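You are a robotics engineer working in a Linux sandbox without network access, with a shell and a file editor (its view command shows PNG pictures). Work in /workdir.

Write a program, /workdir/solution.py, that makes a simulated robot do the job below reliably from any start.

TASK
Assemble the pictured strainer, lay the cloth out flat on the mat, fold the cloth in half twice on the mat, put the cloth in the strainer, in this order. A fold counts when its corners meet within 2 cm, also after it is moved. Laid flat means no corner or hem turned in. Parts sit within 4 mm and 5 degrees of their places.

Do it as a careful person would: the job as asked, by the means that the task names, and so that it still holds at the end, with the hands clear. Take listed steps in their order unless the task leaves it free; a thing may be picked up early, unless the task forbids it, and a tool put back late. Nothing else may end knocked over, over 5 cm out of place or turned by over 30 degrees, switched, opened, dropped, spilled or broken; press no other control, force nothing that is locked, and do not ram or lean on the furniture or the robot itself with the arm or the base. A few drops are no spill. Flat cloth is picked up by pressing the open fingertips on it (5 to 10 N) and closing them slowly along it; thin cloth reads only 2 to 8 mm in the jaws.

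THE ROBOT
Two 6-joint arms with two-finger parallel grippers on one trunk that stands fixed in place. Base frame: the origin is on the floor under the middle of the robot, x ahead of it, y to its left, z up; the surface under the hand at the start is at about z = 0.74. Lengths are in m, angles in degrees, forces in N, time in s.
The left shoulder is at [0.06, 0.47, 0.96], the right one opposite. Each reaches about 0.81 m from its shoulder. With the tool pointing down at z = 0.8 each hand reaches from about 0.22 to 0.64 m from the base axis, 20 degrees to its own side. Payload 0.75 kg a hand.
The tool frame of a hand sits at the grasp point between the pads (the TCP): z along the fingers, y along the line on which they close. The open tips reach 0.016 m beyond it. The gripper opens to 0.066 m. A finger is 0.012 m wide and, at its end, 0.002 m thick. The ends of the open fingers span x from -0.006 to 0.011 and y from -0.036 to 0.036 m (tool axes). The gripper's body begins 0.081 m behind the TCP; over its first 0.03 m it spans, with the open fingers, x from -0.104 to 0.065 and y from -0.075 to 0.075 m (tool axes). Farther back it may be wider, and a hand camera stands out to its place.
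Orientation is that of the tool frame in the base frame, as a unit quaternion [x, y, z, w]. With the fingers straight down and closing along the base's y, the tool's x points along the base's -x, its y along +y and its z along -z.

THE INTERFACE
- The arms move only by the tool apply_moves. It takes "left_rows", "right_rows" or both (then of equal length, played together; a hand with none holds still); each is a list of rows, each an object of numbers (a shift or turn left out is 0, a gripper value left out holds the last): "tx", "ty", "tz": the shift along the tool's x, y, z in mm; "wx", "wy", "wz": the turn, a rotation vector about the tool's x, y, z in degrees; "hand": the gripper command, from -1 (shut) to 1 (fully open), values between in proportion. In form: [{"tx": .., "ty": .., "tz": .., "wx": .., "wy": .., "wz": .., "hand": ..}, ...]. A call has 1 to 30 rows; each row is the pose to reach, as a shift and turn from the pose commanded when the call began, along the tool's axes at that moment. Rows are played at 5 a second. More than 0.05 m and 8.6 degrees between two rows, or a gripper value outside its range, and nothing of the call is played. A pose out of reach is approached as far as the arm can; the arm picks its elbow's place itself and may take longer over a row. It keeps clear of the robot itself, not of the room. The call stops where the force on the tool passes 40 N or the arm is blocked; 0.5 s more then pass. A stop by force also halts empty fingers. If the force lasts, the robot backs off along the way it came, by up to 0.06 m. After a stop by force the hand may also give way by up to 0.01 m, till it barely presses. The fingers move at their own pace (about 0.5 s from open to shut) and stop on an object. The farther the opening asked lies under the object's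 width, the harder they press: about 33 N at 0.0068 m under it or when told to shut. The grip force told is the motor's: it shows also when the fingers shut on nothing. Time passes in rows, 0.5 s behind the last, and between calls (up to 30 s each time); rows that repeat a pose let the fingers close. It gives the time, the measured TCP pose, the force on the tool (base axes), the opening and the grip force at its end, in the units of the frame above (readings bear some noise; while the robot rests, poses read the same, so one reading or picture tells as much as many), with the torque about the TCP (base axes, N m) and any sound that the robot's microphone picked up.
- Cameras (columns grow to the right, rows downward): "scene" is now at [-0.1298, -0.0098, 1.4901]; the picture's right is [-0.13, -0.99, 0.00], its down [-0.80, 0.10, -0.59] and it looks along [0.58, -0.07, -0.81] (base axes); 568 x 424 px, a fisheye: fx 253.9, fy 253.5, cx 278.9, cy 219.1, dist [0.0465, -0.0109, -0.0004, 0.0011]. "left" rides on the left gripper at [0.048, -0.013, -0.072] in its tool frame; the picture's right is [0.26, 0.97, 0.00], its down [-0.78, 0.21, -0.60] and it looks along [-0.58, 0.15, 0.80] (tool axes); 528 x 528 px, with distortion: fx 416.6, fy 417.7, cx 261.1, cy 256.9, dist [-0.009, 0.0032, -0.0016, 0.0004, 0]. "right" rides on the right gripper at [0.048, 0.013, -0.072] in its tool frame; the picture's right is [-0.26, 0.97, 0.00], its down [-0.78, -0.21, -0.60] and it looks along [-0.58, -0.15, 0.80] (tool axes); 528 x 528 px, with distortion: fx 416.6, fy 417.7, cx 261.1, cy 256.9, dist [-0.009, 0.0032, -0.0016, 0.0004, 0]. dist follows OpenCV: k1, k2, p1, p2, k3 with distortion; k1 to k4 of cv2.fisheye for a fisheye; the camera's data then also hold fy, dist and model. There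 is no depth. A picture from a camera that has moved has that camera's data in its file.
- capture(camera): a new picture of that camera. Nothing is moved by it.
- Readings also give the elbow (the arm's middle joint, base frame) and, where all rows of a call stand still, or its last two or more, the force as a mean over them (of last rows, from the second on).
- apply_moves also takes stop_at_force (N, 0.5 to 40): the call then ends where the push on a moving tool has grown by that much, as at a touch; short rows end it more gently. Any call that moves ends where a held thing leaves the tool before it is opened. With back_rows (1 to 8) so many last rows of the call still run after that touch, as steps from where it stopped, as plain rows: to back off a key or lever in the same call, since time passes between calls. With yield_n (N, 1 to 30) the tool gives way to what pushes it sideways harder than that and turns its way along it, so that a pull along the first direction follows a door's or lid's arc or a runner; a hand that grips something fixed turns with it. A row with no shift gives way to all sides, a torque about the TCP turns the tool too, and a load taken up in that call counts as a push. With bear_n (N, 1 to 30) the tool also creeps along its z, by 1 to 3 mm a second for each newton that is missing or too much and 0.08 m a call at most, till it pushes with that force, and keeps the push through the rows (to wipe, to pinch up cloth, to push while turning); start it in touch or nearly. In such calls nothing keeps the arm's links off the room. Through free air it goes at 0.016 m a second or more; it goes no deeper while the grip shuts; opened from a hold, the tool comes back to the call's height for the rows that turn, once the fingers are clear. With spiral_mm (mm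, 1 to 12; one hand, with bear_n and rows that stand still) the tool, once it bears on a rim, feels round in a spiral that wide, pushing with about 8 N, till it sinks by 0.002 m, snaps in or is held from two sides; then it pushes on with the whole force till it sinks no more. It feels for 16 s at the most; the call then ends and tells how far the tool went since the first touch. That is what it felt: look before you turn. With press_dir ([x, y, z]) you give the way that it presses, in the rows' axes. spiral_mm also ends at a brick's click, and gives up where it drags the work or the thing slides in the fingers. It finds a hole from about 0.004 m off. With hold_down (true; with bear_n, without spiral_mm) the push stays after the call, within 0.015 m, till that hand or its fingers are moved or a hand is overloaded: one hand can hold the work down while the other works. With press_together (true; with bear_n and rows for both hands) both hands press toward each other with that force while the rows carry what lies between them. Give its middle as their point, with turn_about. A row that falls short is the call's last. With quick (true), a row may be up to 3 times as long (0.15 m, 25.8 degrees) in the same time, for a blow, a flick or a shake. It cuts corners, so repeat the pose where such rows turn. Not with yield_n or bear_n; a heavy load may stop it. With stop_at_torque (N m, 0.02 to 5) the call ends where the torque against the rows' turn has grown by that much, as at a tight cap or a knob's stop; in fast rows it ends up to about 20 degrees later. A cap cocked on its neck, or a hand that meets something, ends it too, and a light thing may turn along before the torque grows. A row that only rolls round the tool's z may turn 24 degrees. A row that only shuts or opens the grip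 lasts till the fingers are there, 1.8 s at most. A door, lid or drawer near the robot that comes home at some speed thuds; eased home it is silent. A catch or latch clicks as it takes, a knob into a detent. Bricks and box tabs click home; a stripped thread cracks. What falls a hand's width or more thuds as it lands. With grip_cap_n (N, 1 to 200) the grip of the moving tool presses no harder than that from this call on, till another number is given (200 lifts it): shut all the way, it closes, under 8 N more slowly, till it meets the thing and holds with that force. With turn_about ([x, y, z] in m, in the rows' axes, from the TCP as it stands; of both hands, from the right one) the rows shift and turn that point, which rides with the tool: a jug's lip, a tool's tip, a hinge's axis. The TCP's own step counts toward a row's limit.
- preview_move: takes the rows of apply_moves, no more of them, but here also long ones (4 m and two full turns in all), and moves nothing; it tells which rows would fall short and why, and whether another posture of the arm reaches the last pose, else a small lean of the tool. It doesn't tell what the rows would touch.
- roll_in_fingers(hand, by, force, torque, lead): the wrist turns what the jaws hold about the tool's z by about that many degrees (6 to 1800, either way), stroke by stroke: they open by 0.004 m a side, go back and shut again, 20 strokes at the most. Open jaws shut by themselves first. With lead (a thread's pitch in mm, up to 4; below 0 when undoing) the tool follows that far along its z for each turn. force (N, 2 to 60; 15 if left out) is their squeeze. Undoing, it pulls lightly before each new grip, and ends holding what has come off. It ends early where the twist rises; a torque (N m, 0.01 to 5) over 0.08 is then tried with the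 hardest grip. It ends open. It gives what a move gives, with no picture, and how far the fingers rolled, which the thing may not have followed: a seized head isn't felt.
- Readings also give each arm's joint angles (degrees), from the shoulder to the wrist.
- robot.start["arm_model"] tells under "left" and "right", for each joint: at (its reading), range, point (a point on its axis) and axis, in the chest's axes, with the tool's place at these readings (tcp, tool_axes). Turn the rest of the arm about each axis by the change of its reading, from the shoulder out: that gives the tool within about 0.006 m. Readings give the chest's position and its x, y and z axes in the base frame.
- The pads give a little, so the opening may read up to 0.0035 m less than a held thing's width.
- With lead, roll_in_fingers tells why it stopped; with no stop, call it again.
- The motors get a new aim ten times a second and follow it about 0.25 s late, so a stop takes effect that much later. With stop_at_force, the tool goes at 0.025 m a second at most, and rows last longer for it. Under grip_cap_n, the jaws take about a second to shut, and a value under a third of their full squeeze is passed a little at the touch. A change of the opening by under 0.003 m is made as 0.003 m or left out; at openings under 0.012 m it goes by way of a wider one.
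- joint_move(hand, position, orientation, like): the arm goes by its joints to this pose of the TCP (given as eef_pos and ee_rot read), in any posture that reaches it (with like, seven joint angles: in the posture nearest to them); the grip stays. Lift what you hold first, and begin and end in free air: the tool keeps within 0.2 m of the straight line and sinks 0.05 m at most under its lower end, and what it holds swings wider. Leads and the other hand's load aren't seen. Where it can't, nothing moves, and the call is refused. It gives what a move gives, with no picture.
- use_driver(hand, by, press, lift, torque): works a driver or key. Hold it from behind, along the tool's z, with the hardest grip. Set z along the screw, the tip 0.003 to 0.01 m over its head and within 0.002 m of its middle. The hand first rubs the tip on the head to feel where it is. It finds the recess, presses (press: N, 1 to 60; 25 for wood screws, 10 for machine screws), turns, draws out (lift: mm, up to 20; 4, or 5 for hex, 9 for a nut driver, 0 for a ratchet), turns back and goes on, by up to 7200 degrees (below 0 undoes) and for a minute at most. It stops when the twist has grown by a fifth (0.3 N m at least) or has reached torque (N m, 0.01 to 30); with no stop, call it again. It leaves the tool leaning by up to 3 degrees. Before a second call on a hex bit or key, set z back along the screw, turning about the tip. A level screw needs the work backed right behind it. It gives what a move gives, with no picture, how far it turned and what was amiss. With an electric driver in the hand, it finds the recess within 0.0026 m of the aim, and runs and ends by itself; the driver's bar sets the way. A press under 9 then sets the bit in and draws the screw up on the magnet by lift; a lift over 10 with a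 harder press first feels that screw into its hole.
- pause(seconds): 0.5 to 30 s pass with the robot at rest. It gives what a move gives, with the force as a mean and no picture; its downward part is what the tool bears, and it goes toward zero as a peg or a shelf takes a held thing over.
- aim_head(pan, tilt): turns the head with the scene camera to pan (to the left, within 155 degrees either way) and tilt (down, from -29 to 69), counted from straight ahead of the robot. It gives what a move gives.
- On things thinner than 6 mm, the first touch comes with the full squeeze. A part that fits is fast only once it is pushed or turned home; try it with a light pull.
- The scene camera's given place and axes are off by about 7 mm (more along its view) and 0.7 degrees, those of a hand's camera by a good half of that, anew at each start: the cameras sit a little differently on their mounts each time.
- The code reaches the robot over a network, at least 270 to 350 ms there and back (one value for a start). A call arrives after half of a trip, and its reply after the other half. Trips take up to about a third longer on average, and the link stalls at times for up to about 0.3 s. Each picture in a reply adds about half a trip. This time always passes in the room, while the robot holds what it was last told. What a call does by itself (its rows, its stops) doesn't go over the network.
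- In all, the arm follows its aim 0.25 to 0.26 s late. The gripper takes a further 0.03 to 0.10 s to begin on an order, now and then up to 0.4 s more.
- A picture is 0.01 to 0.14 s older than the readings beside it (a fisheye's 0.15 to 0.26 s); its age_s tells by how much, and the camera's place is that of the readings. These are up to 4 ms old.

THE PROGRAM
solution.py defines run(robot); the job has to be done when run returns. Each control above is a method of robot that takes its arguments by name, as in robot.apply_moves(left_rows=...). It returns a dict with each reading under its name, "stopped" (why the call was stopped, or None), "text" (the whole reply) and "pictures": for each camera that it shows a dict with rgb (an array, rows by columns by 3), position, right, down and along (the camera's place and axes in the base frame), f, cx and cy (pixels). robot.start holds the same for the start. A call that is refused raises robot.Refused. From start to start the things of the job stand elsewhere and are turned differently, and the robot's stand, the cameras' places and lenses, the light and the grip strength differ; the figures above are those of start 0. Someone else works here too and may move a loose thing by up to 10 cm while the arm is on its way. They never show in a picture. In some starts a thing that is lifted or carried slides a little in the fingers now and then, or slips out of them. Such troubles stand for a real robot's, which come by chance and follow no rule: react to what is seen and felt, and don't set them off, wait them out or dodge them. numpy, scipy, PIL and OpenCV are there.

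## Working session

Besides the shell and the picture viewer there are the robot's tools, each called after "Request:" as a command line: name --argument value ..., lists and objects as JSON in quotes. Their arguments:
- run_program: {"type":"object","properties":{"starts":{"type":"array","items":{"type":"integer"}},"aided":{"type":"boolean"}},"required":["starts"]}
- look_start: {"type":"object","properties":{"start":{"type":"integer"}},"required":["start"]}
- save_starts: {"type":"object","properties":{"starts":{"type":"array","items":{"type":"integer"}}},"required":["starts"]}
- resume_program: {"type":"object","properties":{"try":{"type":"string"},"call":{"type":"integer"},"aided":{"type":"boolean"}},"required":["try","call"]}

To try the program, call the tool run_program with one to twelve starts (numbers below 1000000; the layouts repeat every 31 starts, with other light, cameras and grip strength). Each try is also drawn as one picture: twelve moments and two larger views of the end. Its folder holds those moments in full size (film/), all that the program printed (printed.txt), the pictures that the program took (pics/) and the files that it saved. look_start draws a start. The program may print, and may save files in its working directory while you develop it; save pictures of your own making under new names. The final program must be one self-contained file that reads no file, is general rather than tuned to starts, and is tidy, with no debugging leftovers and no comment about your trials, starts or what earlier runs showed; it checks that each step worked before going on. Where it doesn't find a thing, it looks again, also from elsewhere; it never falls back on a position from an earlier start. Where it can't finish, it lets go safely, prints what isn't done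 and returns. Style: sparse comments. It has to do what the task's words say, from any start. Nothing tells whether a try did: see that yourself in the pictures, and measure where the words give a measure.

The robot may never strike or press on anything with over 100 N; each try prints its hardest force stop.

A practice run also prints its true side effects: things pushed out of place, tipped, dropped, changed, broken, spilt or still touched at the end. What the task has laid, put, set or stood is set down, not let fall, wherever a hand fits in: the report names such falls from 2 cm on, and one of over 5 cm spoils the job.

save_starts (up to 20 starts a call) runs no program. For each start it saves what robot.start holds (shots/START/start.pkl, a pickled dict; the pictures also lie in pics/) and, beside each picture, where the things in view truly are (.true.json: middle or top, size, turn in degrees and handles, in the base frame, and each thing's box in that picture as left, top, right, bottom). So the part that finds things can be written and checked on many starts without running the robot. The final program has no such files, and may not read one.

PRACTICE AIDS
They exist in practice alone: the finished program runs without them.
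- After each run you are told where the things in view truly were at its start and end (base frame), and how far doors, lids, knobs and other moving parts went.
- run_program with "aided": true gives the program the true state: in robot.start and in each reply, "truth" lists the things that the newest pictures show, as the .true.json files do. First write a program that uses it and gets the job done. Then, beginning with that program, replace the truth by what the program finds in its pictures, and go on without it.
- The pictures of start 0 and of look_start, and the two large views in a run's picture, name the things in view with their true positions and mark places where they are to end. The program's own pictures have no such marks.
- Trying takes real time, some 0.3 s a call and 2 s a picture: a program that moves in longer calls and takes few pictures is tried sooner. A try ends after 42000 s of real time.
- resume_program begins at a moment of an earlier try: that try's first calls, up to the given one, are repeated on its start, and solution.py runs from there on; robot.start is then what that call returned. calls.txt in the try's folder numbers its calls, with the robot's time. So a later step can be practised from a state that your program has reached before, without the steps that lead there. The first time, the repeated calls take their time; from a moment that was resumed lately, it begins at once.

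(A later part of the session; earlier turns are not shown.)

```bash
cd /workdir; cut -c1-200 runs/037_start10/dbg.txt | grep -v "^ \|eased" | sed -n '/true rails/,$p' | head -70
```

```text
[48 100s p21] true rails [([0.553, -0.378, 0.757], -89.0), ([0.626, -0.403, 0.757], -81.0), ([0.718, -0.412, 0.757], 87.0)]
[51 111s p22] rail again 0.9565 [-0.2  1.1 -0.   0.   0.   0.1]
[51 111s p22] grasp [ 0.5532 -0.3795  0.7634] [-0.1391 -0.0029 -0.9903] 0.0301
[55 116s p22] at grasp [ 1.1 -0.4 -0.  -0.1  0.   0.2] 0.0301 0.0301
[56 118s p22] gripped 0.015 [ 0.7  0.  -1.8  0.1 -0.2  0.1]
[57 119s p22] STOPPED stopped in row 3 (right hand): the held thing left the tool; the commanded pose is now the measured one
[66 132s p24] dish 0.789105 1.0 [ 0.3976 -0.3772  0.74  ] 0.0707 [{'name': 'stoneware dish', 'centre': [0.398, -0.375, 0.765], 'size': [0.24, 0.24, 0.05], 'yaw': -90.0, 'tilt': 0, 'foot_top_z': [0.74,
[70 142s p26] rail 0.999852 0.9703 [ 0.6264 -0.4053  0.74  ] 9.2552
[70 142s p26] rail 0.99720025 0.9856 [ 0.7179 -0.414   0.74  ] -2.9936
[70 142s p26] rail 0.9782608 0.3529 [ 0.5352 -0.3825  0.74  ] -1.6524
[70 142s p26] true rails [([0.533, -0.38, 0.759], -90.0), ([0.626, -0.403, 0.757], -81.0), ([0.718, -0.412, 0.757], 87.0)]
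[73 154s p27] rail again 0.0526 [-6.2  1.1  0.  -0.  -0.   2.5]
[79 163s p29] dish 0.79091716 1.0 [ 0.3978 -0.377   0.74  ] 0.1021 [{'name': 'stoneware dish', 'centre': [0.398, -0.375, 0.765], 'size': [0.24, 0.24, 0.05], 'yaw': -90.0, 'tilt': 0, 'foot_top_z': [0.7
[83 174s p31] rail 0.99980295 0.9746 [ 0.6263 -0.4051  0.74  ] 9.1626
[83 174s p31] rail 0.9970814 0.9642 [ 0.7178 -0.4138  0.74  ] -3.0061
[83 174s p31] rail 0.9821138 0.3222 [ 0.5354 -0.3823  0.74  ] -0.7223
[83 174s p31] true rails [([0.533, -0.38, 0.759], -90.0), ([0.626, -0.403, 0.757], -81.0), ([0.718, -0.412, 0.757], 87.0)]
[86 185s p32] rail again 0.0323 [-6.8  0.3  0.  -0.  -0.   1.5]
[92 195s p34] dish 0.79181576 1.0 [ 0.3976 -0.377   0.74  ] 0.0521 [{'name': 'stoneware dish', 'centre': [0.398, -0.375, 0.765], 'size': [0.24, 0.24, 0.05], 'yaw': -90.0, 'tilt': 0, 'foot_top_z': [0.7
[96 205s p36] rail 0.9997957 0.9537 [ 0.6263 -0.4051  0.74  ] 9.2411
[96 205s p36] rail 0.9972486 0.9783 [ 0.7177 -0.4139  0.74  ] -2.9853
[96 205s p36] rail 0.9784337 0.3086 [ 0.5353 -0.3822  0.74  ] -0.8213
[96 205s p36] true rails [([0.533, -0.38, 0.759], -90.0), ([0.626, -0.403, 0.757], -81.0), ([0.718, -0.412, 0.757], 87.0)]
[99 217s p37] rail again 0.0312 [-7.8 -0.2  0.  -0.  -0.   1.8]
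[105 226s p39] dish 0.78922004 1.0 [ 0.3976 -0.377   0.74  ] 0.0364 [{'name': 'stoneware dish', 'centre': [0.398, -0.375, 0.765], 'size': [0.24, 0.24, 0.05], 'yaw': -90.0, 'tilt': 0, 'foot_top_z': [0.
[109 236s p41] rail 0.99963254 0.9608 [ 0.6264 -0.405   0.74  ] 9.1896
[109 236s p41] rail 0.9973312 1.0 [ 0.7178 -0.4138  0.74  ] -3.0061
[109 236s p41] rail 0.97721016 0.3372 [ 0.5354 -0.382   0.74  ] -1.5551
[109 236s p41] true rails [([0.533, -0.38, 0.759], -90.0), ([0.626, -0.403, 0.757], -81.0), ([0.718, -0.412, 0.757], 87.0)]
[112 248s p42] rail again 0.1176 [-16.6  -1.1   0.   -0.   -0.    5.9]
[118 257s p44] dish 0.79026306 1.0 [ 0.3975 -0.3771  0.74  ] 0.1018 [{'name': 'stoneware dish', 'centre': [0.398, -0.375, 0.765], 'size': [0.24, 0.24, 0.05], 'yaw': -90.0, 'tilt': 0, 'foot_top_z': [0.
[122 268s p46] rail 0.9996465 0.951 [ 0.6262 -0.4052  0.74  ] 9.1808
[122 268s p46] rail 0.9968296 0.9796 [ 0.7177 -0.4141  0.74  ] -3.0094
[122 268s p46] rail 0.9711933 0.2308 [ 0.5353 -0.3817  0.74  ] -1.2929
[122 268s p46] rail 0.69890636 0.0308 [ 0.4386 -0.681   0.74  ] -89.9851
[122 268s p46] rail 0.6814557 0.0123 [ 0.7085 -0.6808  0.74  ] -90.0171
[122 268s p46] rail 0.468632 0.1034 [ 0.8925 -0.0319  0.74  ] -19.4367
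[127 281s p48] side dish 2 0.4528 [ 0.8  0.4  0.   0.  -0.  -0.1]
[127 281s p48] fallen 0.046 0.51467514 0.0556 [ 0.2566 -0.5472  0.7865] 0.5853 [ 0.16   -0.0284  0.9867]
[127 281s p48] fallen 0.046 0.4315664 0.1329 [ 0.2767 -0.5569  0.7839] 19.8281 [ 0.0578 -0.1496  0.9871]
[127 281s p48] fallen 0.058 0.46992275 0.1019 [ 0.2729 -0.5581  0.7864] 21.5862 [ 0.0066 -0.0188  0.9998]
[127 281s p48] fallen 0.058 0.46580347 0.0606 [ 0.266  -0.5654  0.7968] 2.1619 [ 0.1345 -0.0865  0.9871]
[127 281s p48] fallen 0.034 0.5310205 0.411 [ 0.2358 -0.5251  0.7377] -0.201 [ 0.3235 -0.2257  0.9189]
[127 281s p48] fallen 0.034 0.39286587 0.1962 [ 0.277  -0.5661  0.7818] 21.0409 [ 0.174  -0.1994  0.9643]
[127 281s p48] fallen 0.022 0.52457654 0.5085 [ 0.239  -0.508   0.7459] -0.2236 [ 0.3257 -0.134   0.9359]
[127 281s p48] fallen 0.022 0.34146145 0.2661 [ 0.2627 -0.5593  0.7948] -0.0486 [ 0.251 -0.376  0.892]
[127 281s p48] true rails [([0.533, -0.38, 0.759], -90.0), ([0.626, -0.403, 0.757], -81.0), ([0.718, -0.412, 0.757], 87.0)]
[130 293s p49] rail again 0.0 [-3.3  7.5 -4.7  2.7  1.3 -0.5]
[136 302s p51] dish 0.7875057 1.0 [ 0.3977 -0.3771  0.74  ] 0.0675 [{'name': 'stoneware dish', 'centre': [0.398, -0.375, 0.765], 'size': [0.24, 0.24, 0.05], 'yaw': -90.0, 'tilt': 0, 'foot_top_z': [0.7
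[140 312s p53] rail 0.9997282 0.9798 [ 0.6263 -0.4052  0.74  ] 9.2323
[140 312s p53] rail 0.9972602 0.9872 [ 0.7177 -0.4139  0.74  ] -2.9554
[140 312s p53] rail 0.98235077 0.378 [ 0.535  -0.3823  0.74  ] -1.8014
[140 312s p53] true rails [([0.533, -0.38, 0.759], -90.0), ([0.626, -0.403, 0.757], -81.0), ([0.718, -0.412, 0.757], 87.0)]
[143 324s p54] rail again 0.1765 [-13.4   0.7   0.   -0.   -0.    4.5]
[149 333s p56] dish 0.78951275 1.0 [ 0.3973 -0.3771  0.74  ] 0.0952 [{'name': 'stoneware dish', 'centre': [0.398, -0.375, 0.765], 'size': [0.24, 0.24, 0.05], 'yaw': -90.0, 'tilt': 0, 'foot_top_z': [0.
[153 344s p58] rail 0.99957687 0.9412 [ 0.6262 -0.4053  0.74  ] 9.192
[153 344s p58] rail 0.9966408 0.9964 [ 0.7177 -0.4141  0.74  ] -3.0079
[153 344s p58] rail 0.9597256 0.3 [ 0.5353 -0.3823  0.74  ] -0.9479
[153 344s p58] rail 0.6997588 0.0308 [ 0.4402 -0.6808  0.74  ] -89.9706
[153 344s p58] rail 0.6901636 0.0123 [ 0.7153 -0.6808  0.74  ] -90.014
[153 344s p58] rail 0.46941116 0.0968 [0.9238 0.0503 0.74  ] -22.9172
[158 358s p60] side dish 2 0.5 [ 0.9  0.7  0.   0.  -0.  -0.2]
[158 358s p60] fallen 0.046 0.51444864 0.2625 [ 0.2551 -0.5365  0.7872] -0.0804 [0.3648 0.0197 0.9309]
[158 358s p60] fallen 0.046 0.38847965 0.1273 [ 0.281  -0.5617  0.7832] 18.2514 [ 0.0337 -0.1327  0.9906]
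[158 358s p60] fallen 0.058 0.48022628 0.325 [ 0.2573 -0.541   0.7944] -0.3986 [ 0.358  -0.0233  0.9334]
[158 358s p60] fallen 0.058 0.44149882 0.1156 [ 0.2809 -0.5519  0.7912] 17.345 [ 0.0171 -0.066   0.9977]
[158 358s p60] fallen 0.034 0.5868801 0.3231 [ 0.2411 -0.5284  0.7515] -0.3216 [ 0.3399 -0.2325  0.9113]
[158 358s p60] fallen 0.034 0.38392922 0.0882 [ 0.2554 -0.5504  0.782 ] 1.2865 [0.181  0.099  0.9785]
[158 358s p60] fallen 0.022 0.6048152 0.4444 [ 0.2345 -0.5315  0.7346] -0.2262 [ 0.3477 -0.1069  0.9315]
[158 358s p60] fallen 0.022 0.34720293 0.6087 [ 0.5329 -0.2168  0.7543] 1.0173 [-0.4093 -0.0881  0.9081]
```

```bash
cd /workdir && cut -c1-200 runs/037_start8/dbg.txt | grep -v "^ \|eased" | sed -n '/true rails/,$p' | head -90; cat src/40_parts.py
```

```text
[48 100s p21] true rails [([0.551, -0.399, 0.757], -88.0), ([0.601, -0.373, 0.757], -92.0), ([0.677, -0.373, 0.757], -80.0)]
[51 111s p22] rail again 1.0 [ 1.3  0.2 -0.   0.   0.  -0.2]
[51 111s p22] grasp [ 0.5505 -0.3974  0.7634] [-0.1391 -0.0049 -0.9903] 0.0301
[57 119s p22] at grasp [ 0.3  0.5 -1.6  0.2  0.   0.1] 0.03 0.0301
[58 121s p22] gripped 0.0151 [ 0.1  0.7 -2.   0.2 -0.1  0.1]
[64 130s p24] side dish 2 0.6567 [-0.6  0.9 -0.   0.  -0.   0.1]
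[64 130s p24] held 0.7206 [-2.  -0.1  0.9 -0.2 -0.6 -0.3]
[78 146s p26] side dish 2 0.8526 [ 0.  -0.1 -0.  -0.  -0.  -0. ]
[78 146s p26] inspect 0.9167 [-0.3  1.   0.1  0.2  1.3  0.2] 0.0014
[81 151s p27] rail again 1.0 [ 0.1 -0.7  0.  -0.   0.   0.1]
[81 151s p27] grasp [ 0.5993 -0.3723  0.7635] [ 0. -0. -1.] 0.028
[85 157s p27] at grasp [ 0.1  0.2  2.   0.1 -0.  -0. ] 0.0281 0.028
[86 158s p27] gripped 0.0149 [-0.2  0.2  1.4  0.1  0.  -0. ]
[87 160s p27] STOPPED stopped in row 3 (right hand): the held thing left the tool; the commanded pose is now the measured one
[96 172s p29] dish 0.8071729 1.0 [ 0.3959 -0.3731  0.74  ] -0.1168 [{'name': 'stoneware dish', 'centre': [0.398, -0.375, 0.765], 'size': [0.24, 0.24, 0.05], 'yaw': -90.0, 'tilt': 0, 'foot_top_z': [0.7
[100 183s p31] rail 0.99837106 0.973 [ 0.6747 -0.3716  0.74  ] 9.7183
[100 183s p31] rail 0.9980303 0.9216 [ 0.5961 -0.3723  0.74  ] -2.1005
[100 183s p31] true rails [([0.323, -0.374, 0.791], -90.0), ([0.598, -0.374, 0.757], -92.0), ([0.677, -0.373, 0.757], -80.0)]
[103 194s p32] rail again 0.9833 [-0.1 -0.1  0.  -0.   0.   0.1]
[103 194s p32] grasp [ 0.596  -0.3724  0.7635] [ 0. -0. -1.] 0.028
[108 201s p32] at grasp [ 1.3  0.4  0.4  0.1 -0.3  0.1] 0.0281 0.028
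[109 202s p32] gripped 0.0149 [ 1.2  0.4  0.1  0.1 -0.2  0.1]
[115 210s p34] side dish 2 0.7791 [ 0.2  0.8 -0.   0.  -0.  -0. ]
[115 210s p34] held 0.8333 [-1.4  0.6 -0.6  0.3 -0.3  0. ]
[130 227s p36] side dish 2 0.9011 [-0.3 -0.1 -0.   0.  -0.   0. ]
[130 227s p36] inspect 0.8772 [ 1.2  1.1  0.   0.4 -2.9  0.2] 0.0025
[133 233s p37] rail again 1.0 [ 0.  -0.3  0.   0.  -0.  -0.2]
[133 233s p37] grasp [ 0.6737 -0.3721  0.7634] [ 0.1372  0.0231 -0.9903] 0.0301
[137 238s p37] at grasp [-1.5  0.4 -4.6  0.   0.2 -0. ] 0.03 0.0301
[138 240s p37] gripped 0.0151 [-2.2 -0.3 -5.1  0.1  0.2  0. ]
[139 242s p37] STOPPED stopped in row 3 (right hand): the held thing left the tool; the commanded pose is now the measured one
[148 254s p39] dish 0.8069145 1.0 [ 0.3962 -0.373   0.74  ] -0.1579 [{'name': 'stoneware dish', 'centre': [0.398, -0.375, 0.765], 'size': [0.24, 0.24, 0.05], 'yaw': -90.0, 'tilt': 0, 'foot_top_z': [0.
[152 265s p41] rail 0.9506373 0.4867 [ 0.7056 -0.3674  0.74  ] 7.4644
[152 265s p41] true rails [([0.323, -0.374, 0.791], -90.0), ([0.399, -0.375, 0.791], -90.0), ([0.712, -0.368, 0.748], -83.0)]
[155 276s p42] rail again 0.05 [ 2.1  0.1 -0.   0.  -0.  -0.3]
[161 285s p44] dish 0.80710834 1.0 [ 0.396  -0.3729  0.74  ] -0.1409 [{'name': 'stoneware dish', 'centre': [0.398, -0.375, 0.765], 'size': [0.24, 0.24, 0.05], 'yaw': -90.0, 'tilt': 0, 'foot_top_z': [0
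[165 296s p46] rail 0.9519807 0.4737 [ 0.7053 -0.3674  0.74  ] 7.493
[165 296s p46] true rails [([0.323, -0.374, 0.791], -90.0), ([0.399, -0.375, 0.791], -90.0), ([0.712, -0.368, 0.748], -83.0)]
[168 307s p47] rail again 0.05 [ 2.3 -0.1 -0.   0.  -0.  -0.4]
[174 316s p49] dish 0.8110004 1.0 [ 0.396 -0.373  0.74 ] -0.1228 [{'name': 'stoneware dish', 'centre': [0.398, -0.375, 0.765], 'size': [0.24, 0.24, 0.05], 'yaw': -90.0, 'tilt': 0, 'foot_top_z': [0.74,
[178 326s p51] rail 0.94988954 0.4554 [ 0.7054 -0.3676  0.74  ] 7.4476
[178 326s p51] true rails [([0.323, -0.374, 0.791], -90.0), ([0.399, -0.375, 0.791], -90.0), ([0.712, -0.368, 0.748], -83.0)]
[181 337s p52] rail again 0.05 [ 2.4  0.3 -0.   0.  -0.  -0.5]
[187 346s p54] dish 0.8081921 0.9921 [ 0.3959 -0.373   0.74  ] -0.1476 [{'name': 'stoneware dish', 'centre': [0.398, -0.375, 0.765], 'size': [0.24, 0.24, 0.05], 'yaw': -90.0, 'tilt': 0, 'foot_top_z': 
[191 357s p56] rail 0.9538786 0.4643 [ 0.7047 -0.3676  0.74  ] 7.3992
[191 357s p56] true rails [([0.323, -0.374, 0.791], -90.0), ([0.399, -0.375, 0.791], -90.0), ([0.712, -0.368, 0.748], -83.0)]
[194 368s p57] rail again 0.05 [ 4.2 -9.4 -0.   0.  -0.  -0.7]
[200 377s p59] dish 0.80466425 1.0 [ 0.3961 -0.3731  0.74  ] -0.1616 [{'name': 'stoneware dish', 'centre': [0.398, -0.375, 0.765], 'size': [0.24, 0.24, 0.05], 'yaw': -90.0, 'tilt': 0, 'foot_top_z': [0
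[204 388s p61] rail 0.9514104 0.4464 [ 0.7055 -0.3675  0.74  ] 7.4161
[204 388s p61] true rails [([0.323, -0.374, 0.791], -90.0), ([0.399, -0.375, 0.791], -90.0), ([0.712, -0.368, 0.748], -83.0)]
[207 399s p62] rail again 0.05 [ 2.3 -0.2 -0.   0.  -0.  -0.4]
[213 408s p64] dish 0.8070405 1.0 [ 0.3962 -0.3728  0.74  ] -0.1311 [{'name': 'stoneware dish', 'centre': [0.398, -0.375, 0.765], 'size': [0.24, 0.24, 0.05], 'yaw': -90.0, 'tilt': 0, 'foot_top_z': [0.
[217 419s p66] rail 0.95247227 0.4867 [ 0.7056 -0.3672  0.74  ] 7.4015
[217 419s p66] true rails [([0.323, -0.374, 0.791], -90.0), ([0.399, -0.375, 0.791], -90.0), ([0.712, -0.368, 0.748], -83.0)]
[220 430s p67] rail again 0.05 [ 2.2 -0.8 -0.   0.  -0.  -0.5]
[226 439s p69] dish 0.80680096 1.0 [ 0.396  -0.3729  0.74  ] -0.1345 [{'name': 'stoneware dish', 'centre': [0.398, -0.375, 0.765], 'size': [0.24, 0.24, 0.05], 'yaw': -90.0, 'tilt': 0, 'foot_top_z': [0
[230 450s p71] rail 0.9513593 0.4513 [ 0.7053 -0.3673  0.74  ] 7.4712
[230 450s p71] true rails [([0.323, -0.374, 0.791], -90.0), ([0.399, -0.375, 0.791], -90.0), ([0.712, -0.368, 0.748], -83.0)]
[233 460s p72] rail again 0.05 [ 2.4 -0.4 -0.   0.  -0.  -0.4]
[233 460s p72] FAILED Traceback (most recent call last):
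<run_path>.Failed: a rail could not be set into its notches

[235 466s p72] cpu 29.997


# ---------------------------------------------------------------- the parts of the strainer

def mirrored(*boxes):
    """The boxes and their mirror images in y."""
    return list(boxes) + [[(a[0], -b[1], a[2]), (b[0], -a[1], b[2])] for a, b in boxes]


def frame(outer, inner, low, high):
    return mirrored([(-outer, inner, low), (outer, outer, high)]) + [
        [(inner, -outer, low), (outer, outer, high)], [(-outer, -outer, low), (-inner, outer, high)]]


def off_notches(p):
    return (np.abs(p[:, :2]).min(1) < 100) & ((np.abs(p[:, 0]) > 100) | (np.abs(wrap(p[:, 0], 75)) > 13))


def lit_blue(view):
    return blueness(view) + view.light


def lit_wood(view):
    return 0.5 * woodiness(view) + view.light


# Each part's origin is in the middle of its underside. Rails and notches run along y.
DISH = Shape(frame(120, 113, 0, 50), blueness)
DISH_RIM = Shape([[(-120, -120, 47.5), (120, 120, 48)], [(-118, -118, 48), (118, 118, 50)]], lit_blue, off_notches)
RAIL = Shape([[(-8, -136, 8), (8, 136, 24)]] + mirrored([(-8, 122, 0), (8, 136, 8)], [(-8, 110, 24), (8, 136, 34)]), woodiness)
SIEVE = Shape(frame(108, 101, 0, 36), woodiness, lambda p: (np.abs(p[:, :2]).max(1) > 107) & ((p[:, 2] > 1) | off_notches(p)))
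SIEVE_RIM = Shape(frame(108, 101, 35.5, 36), lit_wood, lambda p: (p[:, 2] > 35.9) & (np.abs(p[:, :2]).max(1) < 102))
RAIL_SEATS = [pose([x, 0, 0.034]) for x in (-0.075, 0, 0.075)]
SIEVE_SEAT = pose([0, 0, 0.051])
MESH_HEIGHT = 0.011
ASKEW = np.r_[0.01, 0.01, 0.01, np.radians([8, 8, 4])]


def dish_in(views, centre, half_x, half_y):
    plan = Plan(at(centre, TABLE + 0.04), half_x, half_y, 0.004)
    image = cv2.morphologyEx(hull(plan, views, blueness), cv2.MORPH_CLOSE, disc(5))
    bands = [(1, 0, 116, 0, 116), (-0.4, 128, 148, 0, 116), (-0.4, 0, 116, 128, 148)]
    return best_pose(plan, *search(plan, image, bands, range(-42, 45, 3)))


def find_dish(rig, rails):
    """The dish's pose, and a picture from above it. The rails are those seated on it."""
    for tilt in (45, 52):
        rig.take(rig.robot.aim_head(pan=0, tilt=tilt))
        T, score = dish_in([rig.look()], [0.48, -0.2], 0.26, 0.5)
        if score > 0.3:
            views = rig.look_at(rig.right, at(T[:3, 3], 0.79), 0, -18, 0.37, -0.2)
            guesses = [shifted(T, [dx, 0, 0]) for dx in ((0, -0.03, 0.03, -0.06, 0.06) if rails else (0,))]
            T, agree = max((fit([DISH_RIM], views, S, ON_TABLE, (0.02, 0.01, 0.004, 0.002), [(RAIL, S @ seat) for seat in rails])
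                            for S in guesses), key=lambda found: found[1])
            dbg('dish', score, agree, T[:3, 3], heading(T[:, 0]), truth('stoneware dish'))  # DBG
            if agree > 0.4:
                return T, views
            rig.park(rig.right)
    raise Failed('the dish was not found')


def rail_guesses(views, plan, alike, allowed, least):
    """Poses at which a long wooden bar shows at the plan's height, with their scores, the likeliest first."""
    image = hull(plan, views, woodiness, alike)
    dbg_image(f'rails{plan.z:.3f}', np.uint8(image * 255))  # DBG
    bands = [(1, 0, 5, 0, 132), (-0.5, 14, 20, 0, 132), (-0.2, 0, 6, 142, 156)]
    score, angle = search(plan, image, bands, np.arange(-90, 90, 1.5))
    score[~allowed | (plan.points[..., 0] < 0.25)] = 0
    while score.max() > least:
        T, value = best_pose(plan, score, angle, plan.z - 0.018)
        score[np.all(np.abs(apply(inverse(T), plan.points)[..., :2]) < [0.014, 0.2], -1)] = 0
        yield T, value


def square_distance(T, points):
    return np.abs(apply(inverse(T), points)[..., :2]).max(-1)


def rails_on_table(views, dish, mat, count, others):
    plan = Plan([0.58, dish[1, 3], TABLE + 0.018], 0.42, 0.42, 0.002)
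    rails = []
    guesses = rail_guesses(views, plan, [(MAT, mat)], square_distance(dish, plan.points) > 0.125, 0.45)
    for T, score in itertools.islice(guesses, count + 3):
        T, agree = fit([RAIL], views, T, ON_TABLE, (0.008, 0.004, 0.002), others + [(RAIL, S) for S in rails])
        dbg('rail', score, agree, T[:3, 3], heading(T[:, 0]))  # DBG
        if agree > 0.3 and square_distance(dish, apply(T, RAIL.points)).min() > 0.112:
            rails.append(T)
        if len(rails) == count:
            break
    return rails


def rail_on_dish(views, dish, mat, others):
    """A rail that has fallen on the dish, or None."""
    best = 0.85, None
    for height in (0.046, 0.058, 0.034, 0.022):
        plan = Plan(dish[:3, 3] + UP * (height + 0.018), 0.3, 0.3, 0.002)
        guesses = rail_guesses(views, plan, [(MAT, mat)] + others[1:], square_distance(dish, plan.points) < 0.19, 0.25)
        for T, score in itertools.islice(guesses, 2):
            T, agree = fit([RAIL], views, T, ASKEW, (0.016, 0.012, 0.008, 0.004, 0.002), others)
            dbg('fallen', height, score, agree, T[:3, 3], heading(T[:, 0]), T[:3, 2])  # DBG
            best = max(best, (score + agree, T), key=lambda found: found[0])
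    return best[1]


def find_sieve(views, centre, z, half=0.3):
    """The sieve's pose, up to a quarter turn, where it stands at height z."""
    plan = Plan(at(centre, z + 0.036), half, half, 0.002)
    light, wood, seen = plan.map(views[0], views[0].light, woodiness(views[0]))
    ridge = ramp(light - cv2.morphologyEx(light, cv2.MORPH_ERODE, disc(4)), 0.1, 0.5) * wood * seen
    bands = [(0.5, 101, 108, 0, 104), (0.5, 0, 104, 101, 108), (-0.5, 0, 85, 0, 85)]
    T, score = best_pose(plan, *search(plan, ridge, bands, np.arange(-45, 45, 1.5)), z)
    T, agree = fit([SIEVE_RIM], views, T, ON_TABLE, (0.006, 0.003, 0.002))
    dbg_image('sieve', np.uint8(ridge * 255))  # DBG
    dbg('sieve', score, agree, T[:3, 3], heading(T[:, 0]), truth('strainer'))  # DBG
    return T if score > 0.3 and agree > 0.5 else None


def notch_contrast(views, sieve):
    """How much darker or less wooden the notches' places are than the wall beside them, on the walls at +y and -y."""
    values = [0.0]
    for view, side in itertools.product(views, (1, -1)):
        if side * apply(inverse(sieve), view.eye)[1] < 0.16:
            continue
        for x in (-75, 0, 75):
            spots = [[[x + dx + fine, 108 * side, z] for fine in (-3, 0, 3) for z in (2.5, 4, 5.5)] for dx in (0, -17, 17)]
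            pixels = view.project(apply(sieve, np.array(spots) / 1000))
            if view.sample(~view.hidden, pixels).min() > 0.99:
                notch, before, after = view.sample(view.light + 2 * view.red, pixels).mean(1)
                values.append(min(before, after) - notch)
    return np.median(values[1:] or values)
```

```bash
cd /workdir && ls && wc -l src/*.py && cat src/40_parts.py
```

```text
an1.py
an10.py
an11.py
an12.py
an13.py
an14.py
an15.py
an16.py
an17.py
an18.py
an19.py
an2.py
an20.py
an21.py
an22.py
an23.py
an24.py
an25.py
an26.py
an27.py
an28.py
an29.py
an3.py
an30.py
an31.py
an32.py
an4.py
an40.py
an41.py
an42.py
an43.py
an44.py
an45.py
an46.py
an47.py
an48.py
an49.py
an5.py
an50.py
an51.py
an52.py
an53.py
an54.py
an55.py
an56.py
an57.py
an6.py
an7.py
an8.py
an9.py
ba.py
build.py
calls.py
cv1.py
draw
dry.py
dry2.py
dry3.py
dry4.py
dry5.py
dry6.py
dry7.py
dry8.py
dry9.py
ds.py
ds2.py
ed.py
exp
fit1.py
fit2.py
geo.py
held
kin.py
lint.py
mkset.py
mont.py
pics
pp.py
pv.py
replay.py
rr.sh
runs
set
shots
show_truth.py
snap.py
solution.py
sp.py
src
src_v008
src_v009
src_v018
src_v019
src_v020
src_v022
src_v023
src_v024
src_v025
src_v026
src_v033
src_v034
src_v036
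start0
state
sumr.py
sv.py
t1.py
t10.py
t2.py
t3.py
t4.py
t5.py
t6.py
t7.py
t8.py
t9.py
t_rails.py
v
x_base.py
zc.py
   212 src/10_core.py
   143 src/15_shapes.py
   378 src/20_arm.py
   138 src/30_calibration.py
   132 src/40_parts.py
   367 src/50_assembly.py
   179 src/60_cloth_vision.py
   354 src/70_cloth.py
   285 src/75_spread.py
   316 src/78_fold.py
   253 src/85_dbg.py
    39 src/90_main.py
  2796 total


# ---------------------------------------------------------------- the parts of the strainer

def mirrored(*boxes):
    """The boxes and their mirror images in y."""
    return list(boxes) + [[(a[0], -b[1], a[2]), (b[0], -a[1], b[2])] for a, b in boxes]


def frame(outer, inner, low, high):
    return mirrored([(-outer, inner, low), (outer, outer, high)]) + [
        [(inner, -outer, low), (outer, outer, high)], [(-outer, -outer, low), (-inner, outer, high)]]


def off_notches(p):
    return (np.abs(p[:, :2]).min(1) < 100) & ((np.abs(p[:, 0]) > 100) | (np.abs(wrap(p[:, 0], 75)) > 13))


def lit_blue(view):
    return blueness(view) + view.light


def lit_wood(view):
    return 0.5 * woodiness(view) + view.light


# Each part's origin is in the middle of its underside. Rails and notches run along y.
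DISH = Shape(frame(120, 113, 0, 50), blueness)
DISH_RIM = Shape([[(-120, -120, 47.5), (120, 120, 48)], [(-118, -118, 48), (118, 118, 50)]], lit_blue, off_notches)
RAIL = Shape([[(-8, -136, 8), (8, 136, 24)]] + mirrored([(-8, 122, 0), (8, 136, 8)], [(-8, 110, 24), (8, 136, 34)]), woodiness)
SIEVE = Shape(frame(108, 101, 0, 36), woodiness, lambda p: (np.abs(p[:, :2]).max(1) > 107) & ((p[:, 2] > 1) | off_notches(p)))
SIEVE_RIM = Shape(frame(108, 101, 35.5, 36), lit_wood, lambda p: (p[:, 2] > 35.9) & (np.abs(p[:, :2]).max(1) < 102))
RAIL_SEATS = [pose([x, 0, 0.034]) for x in (-0.075, 0, 0.075)]
SIEVE_SEAT = pose([0, 0, 0.051])
MESH_HEIGHT = 0.011
ASKEW = np.r_[0.01, 0.01, 0.01, np.radians([8, 8, 4])]


def dish_in(views, centre, half_x, half_y):
    plan = Plan(at(centre, TABLE + 0.04), half_x, half_y, 0.004)
    image = cv2.morphologyEx(hull(plan, views, blueness), cv2.MORPH_CLOSE, disc(5))
    bands = [(1, 0, 116, 0, 116), (-0.4, 128, 148, 0, 116), (-0.4, 0, 116, 128, 148)]
    return best_pose(plan, *search(plan, image, bands, range(-42, 45, 3)))


def find_dish(rig, rails):
    """The dish's pose, and a picture from above it. The rails are those seated on it."""
    for tilt in (45, 52):
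        rig.take(rig.robot.aim_head(pan=0, tilt=tilt))
        T, score = dish_in([rig.look()], [0.48, -0.2], 0.26, 0.5)
        if score > 0.3:
            views = rig.look_at(rig.right, at(T[:3, 3], 0.79), 0, -18, 0.37, -0.2)
            guesses = [shifted(T, [dx, 0, 0]) for dx in ((0, -0.03, 0.03, -0.06, 0.06) if rails else (0,))]
            T, agree = max((fit([DISH_RIM], views, S, ON_TABLE, (0.02, 0.01, 0.004, 0.002), [(RAIL, S @ seat) for seat in rails])
                            for S in guesses), key=lambda found: found[1])
            dbg('dish', score, agree, T[:3, 3], heading(T[:, 0]), truth('stoneware dish'))  # DBG
            if agree > 0.4:
                return T, views
            rig.park(rig.right)
    raise Failed('the dish was not found')


def rail_guesses(views, plan, alike, allowed, least):
    """Poses at which a long wooden bar shows at the plan's height, with their scores, the likeliest first."""
    image = hull(plan, views, woodiness, alike)
    dbg_image(f'rails{plan.z:.3f}', np.uint8(image * 255))  # DBG
    bands = [(1, 0, 5, 0, 132), (-0.5, 14, 20, 0, 132), (-0.2, 0, 6, 142, 156)]
    score, angle = search(plan, image, bands, np.arange(-90, 90, 1.5))
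    score[~allowed | (plan.points[..., 0] < 0.25)] = 0
    while score.max() > least:
        T, value = best_pose(plan, score, angle, plan.z - 0.018)
        score[np.all(np.abs(apply(inverse(T), plan.points)[..., :2]) < [0.014, 0.2], -1)] = 0
        yield T, value


def square_distance(T, points):
    return np.abs(apply(inverse(T), points)[..., :2]).max(-1)


def rails_on_table(views, dish, mat, count, others):
    plan = Plan([0.58, dish[1, 3], TABLE + 0.018], 0.42, 0.42, 0.002)
    rails = []
    guesses = rail_guesses(views, plan, [(MAT, mat)], square_distance(dish, plan.points) > 0.125, 0.45)
    for T, score in itertools.islice(guesses, count + 3):
        T, agree = fit([RAIL], views, T, ON_TABLE, (0.008, 0.004, 0.002), others + [(RAIL, S) for S in rails])
        dbg('rail', score, agree, T[:3, 3], heading(T[:, 0]))  # DBG
        if agree > 0.3 and square_distance(dish, apply(T, RAIL.points)).min() > 0.112:
            rails.append(T)
        if len(rails) == count:
            break
    return rails


def rail_on_dish(views, dish, mat, others):
    """A rail that has fallen on the dish, or None."""
    best = 0.85, None
    for height in (0.046, 0.058, 0.034, 0.022):
        plan = Plan(dish[:3, 3] + UP * (height + 0.018), 0.3, 0.3, 0.002)
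        guesses = rail_guesses(views, plan, [(MAT, mat)] + others[1:], square_distance(dish, plan.points) < 0.19, 0.25)
        for T, score in itertools.islice(guesses, 2):
            T, agree = fit([RAIL], views, T, ASKEW, (0.016, 0.012, 0.008, 0.004, 0.002), others)
            dbg('fallen', height, score, agree, T[:3, 3], heading(T[:, 0]), T[:3, 2])  # DBG
            best = max(best, (score + agree, T), key=lambda found: found[0])
    return best[1]


def find_sieve(views, centre, z, half=0.3):
    """The sieve's pose, up to a quarter turn, where it stands at height z."""
    plan = Plan(at(centre, z + 0.036), half, half, 0.002)
    light, wood, seen = plan.map(views[0], views[0].light, woodiness(views[0]))
    ridge = ramp(light - cv2.morphologyEx(light, cv2.MORPH_ERODE, disc(4)), 0.1, 0.5) * wood * seen
    bands = [(0.5, 101, 108, 0, 104), (0.5, 0, 104, 101, 108), (-0.5, 0, 85, 0, 85)]
    T, score = best_pose(plan, *search(plan, ridge, bands, np.arange(-45, 45, 1.5)), z)
    T, agree = fit([SIEVE_RIM], views, T, ON_TABLE, (0.006, 0.003, 0.002))
    dbg_image('sieve', np.uint8(ridge * 255))  # DBG
    dbg('sieve', score, agree, T[:3, 3], heading(T[:, 0]), truth('strainer'))  # DBG
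    return T if score > 0.3 and agree > 0.5 else None


def notch_contrast(views, sieve):
    """How much darker or less wooden the notches' places are than the wall beside them, on the walls at +y and -y."""
    values = [0.0]
    for view, side in itertools.product(views, (1, -1)):
        if side * apply(inverse(sieve), view.eye)[1] < 0.16:
            continue
        for x in (-75, 0, 75):
            spots = [[[x + dx + fine, 108 * side, z] for fine in (-3, 0, 3) for z in (2.5, 4, 5.5)] for dx in (0, -17, 17)]
            pixels = view.project(apply(sieve, np.array(spots) / 1000))
            if view.sample(~view.hidden, pixels).min() > 0.99:
                notch, before, after = view.sample(view.light + 2 * view.red, pixels).mean(1)
                values.append(min(before, after) - notch)
    return np.median(values[1:] or values)
```

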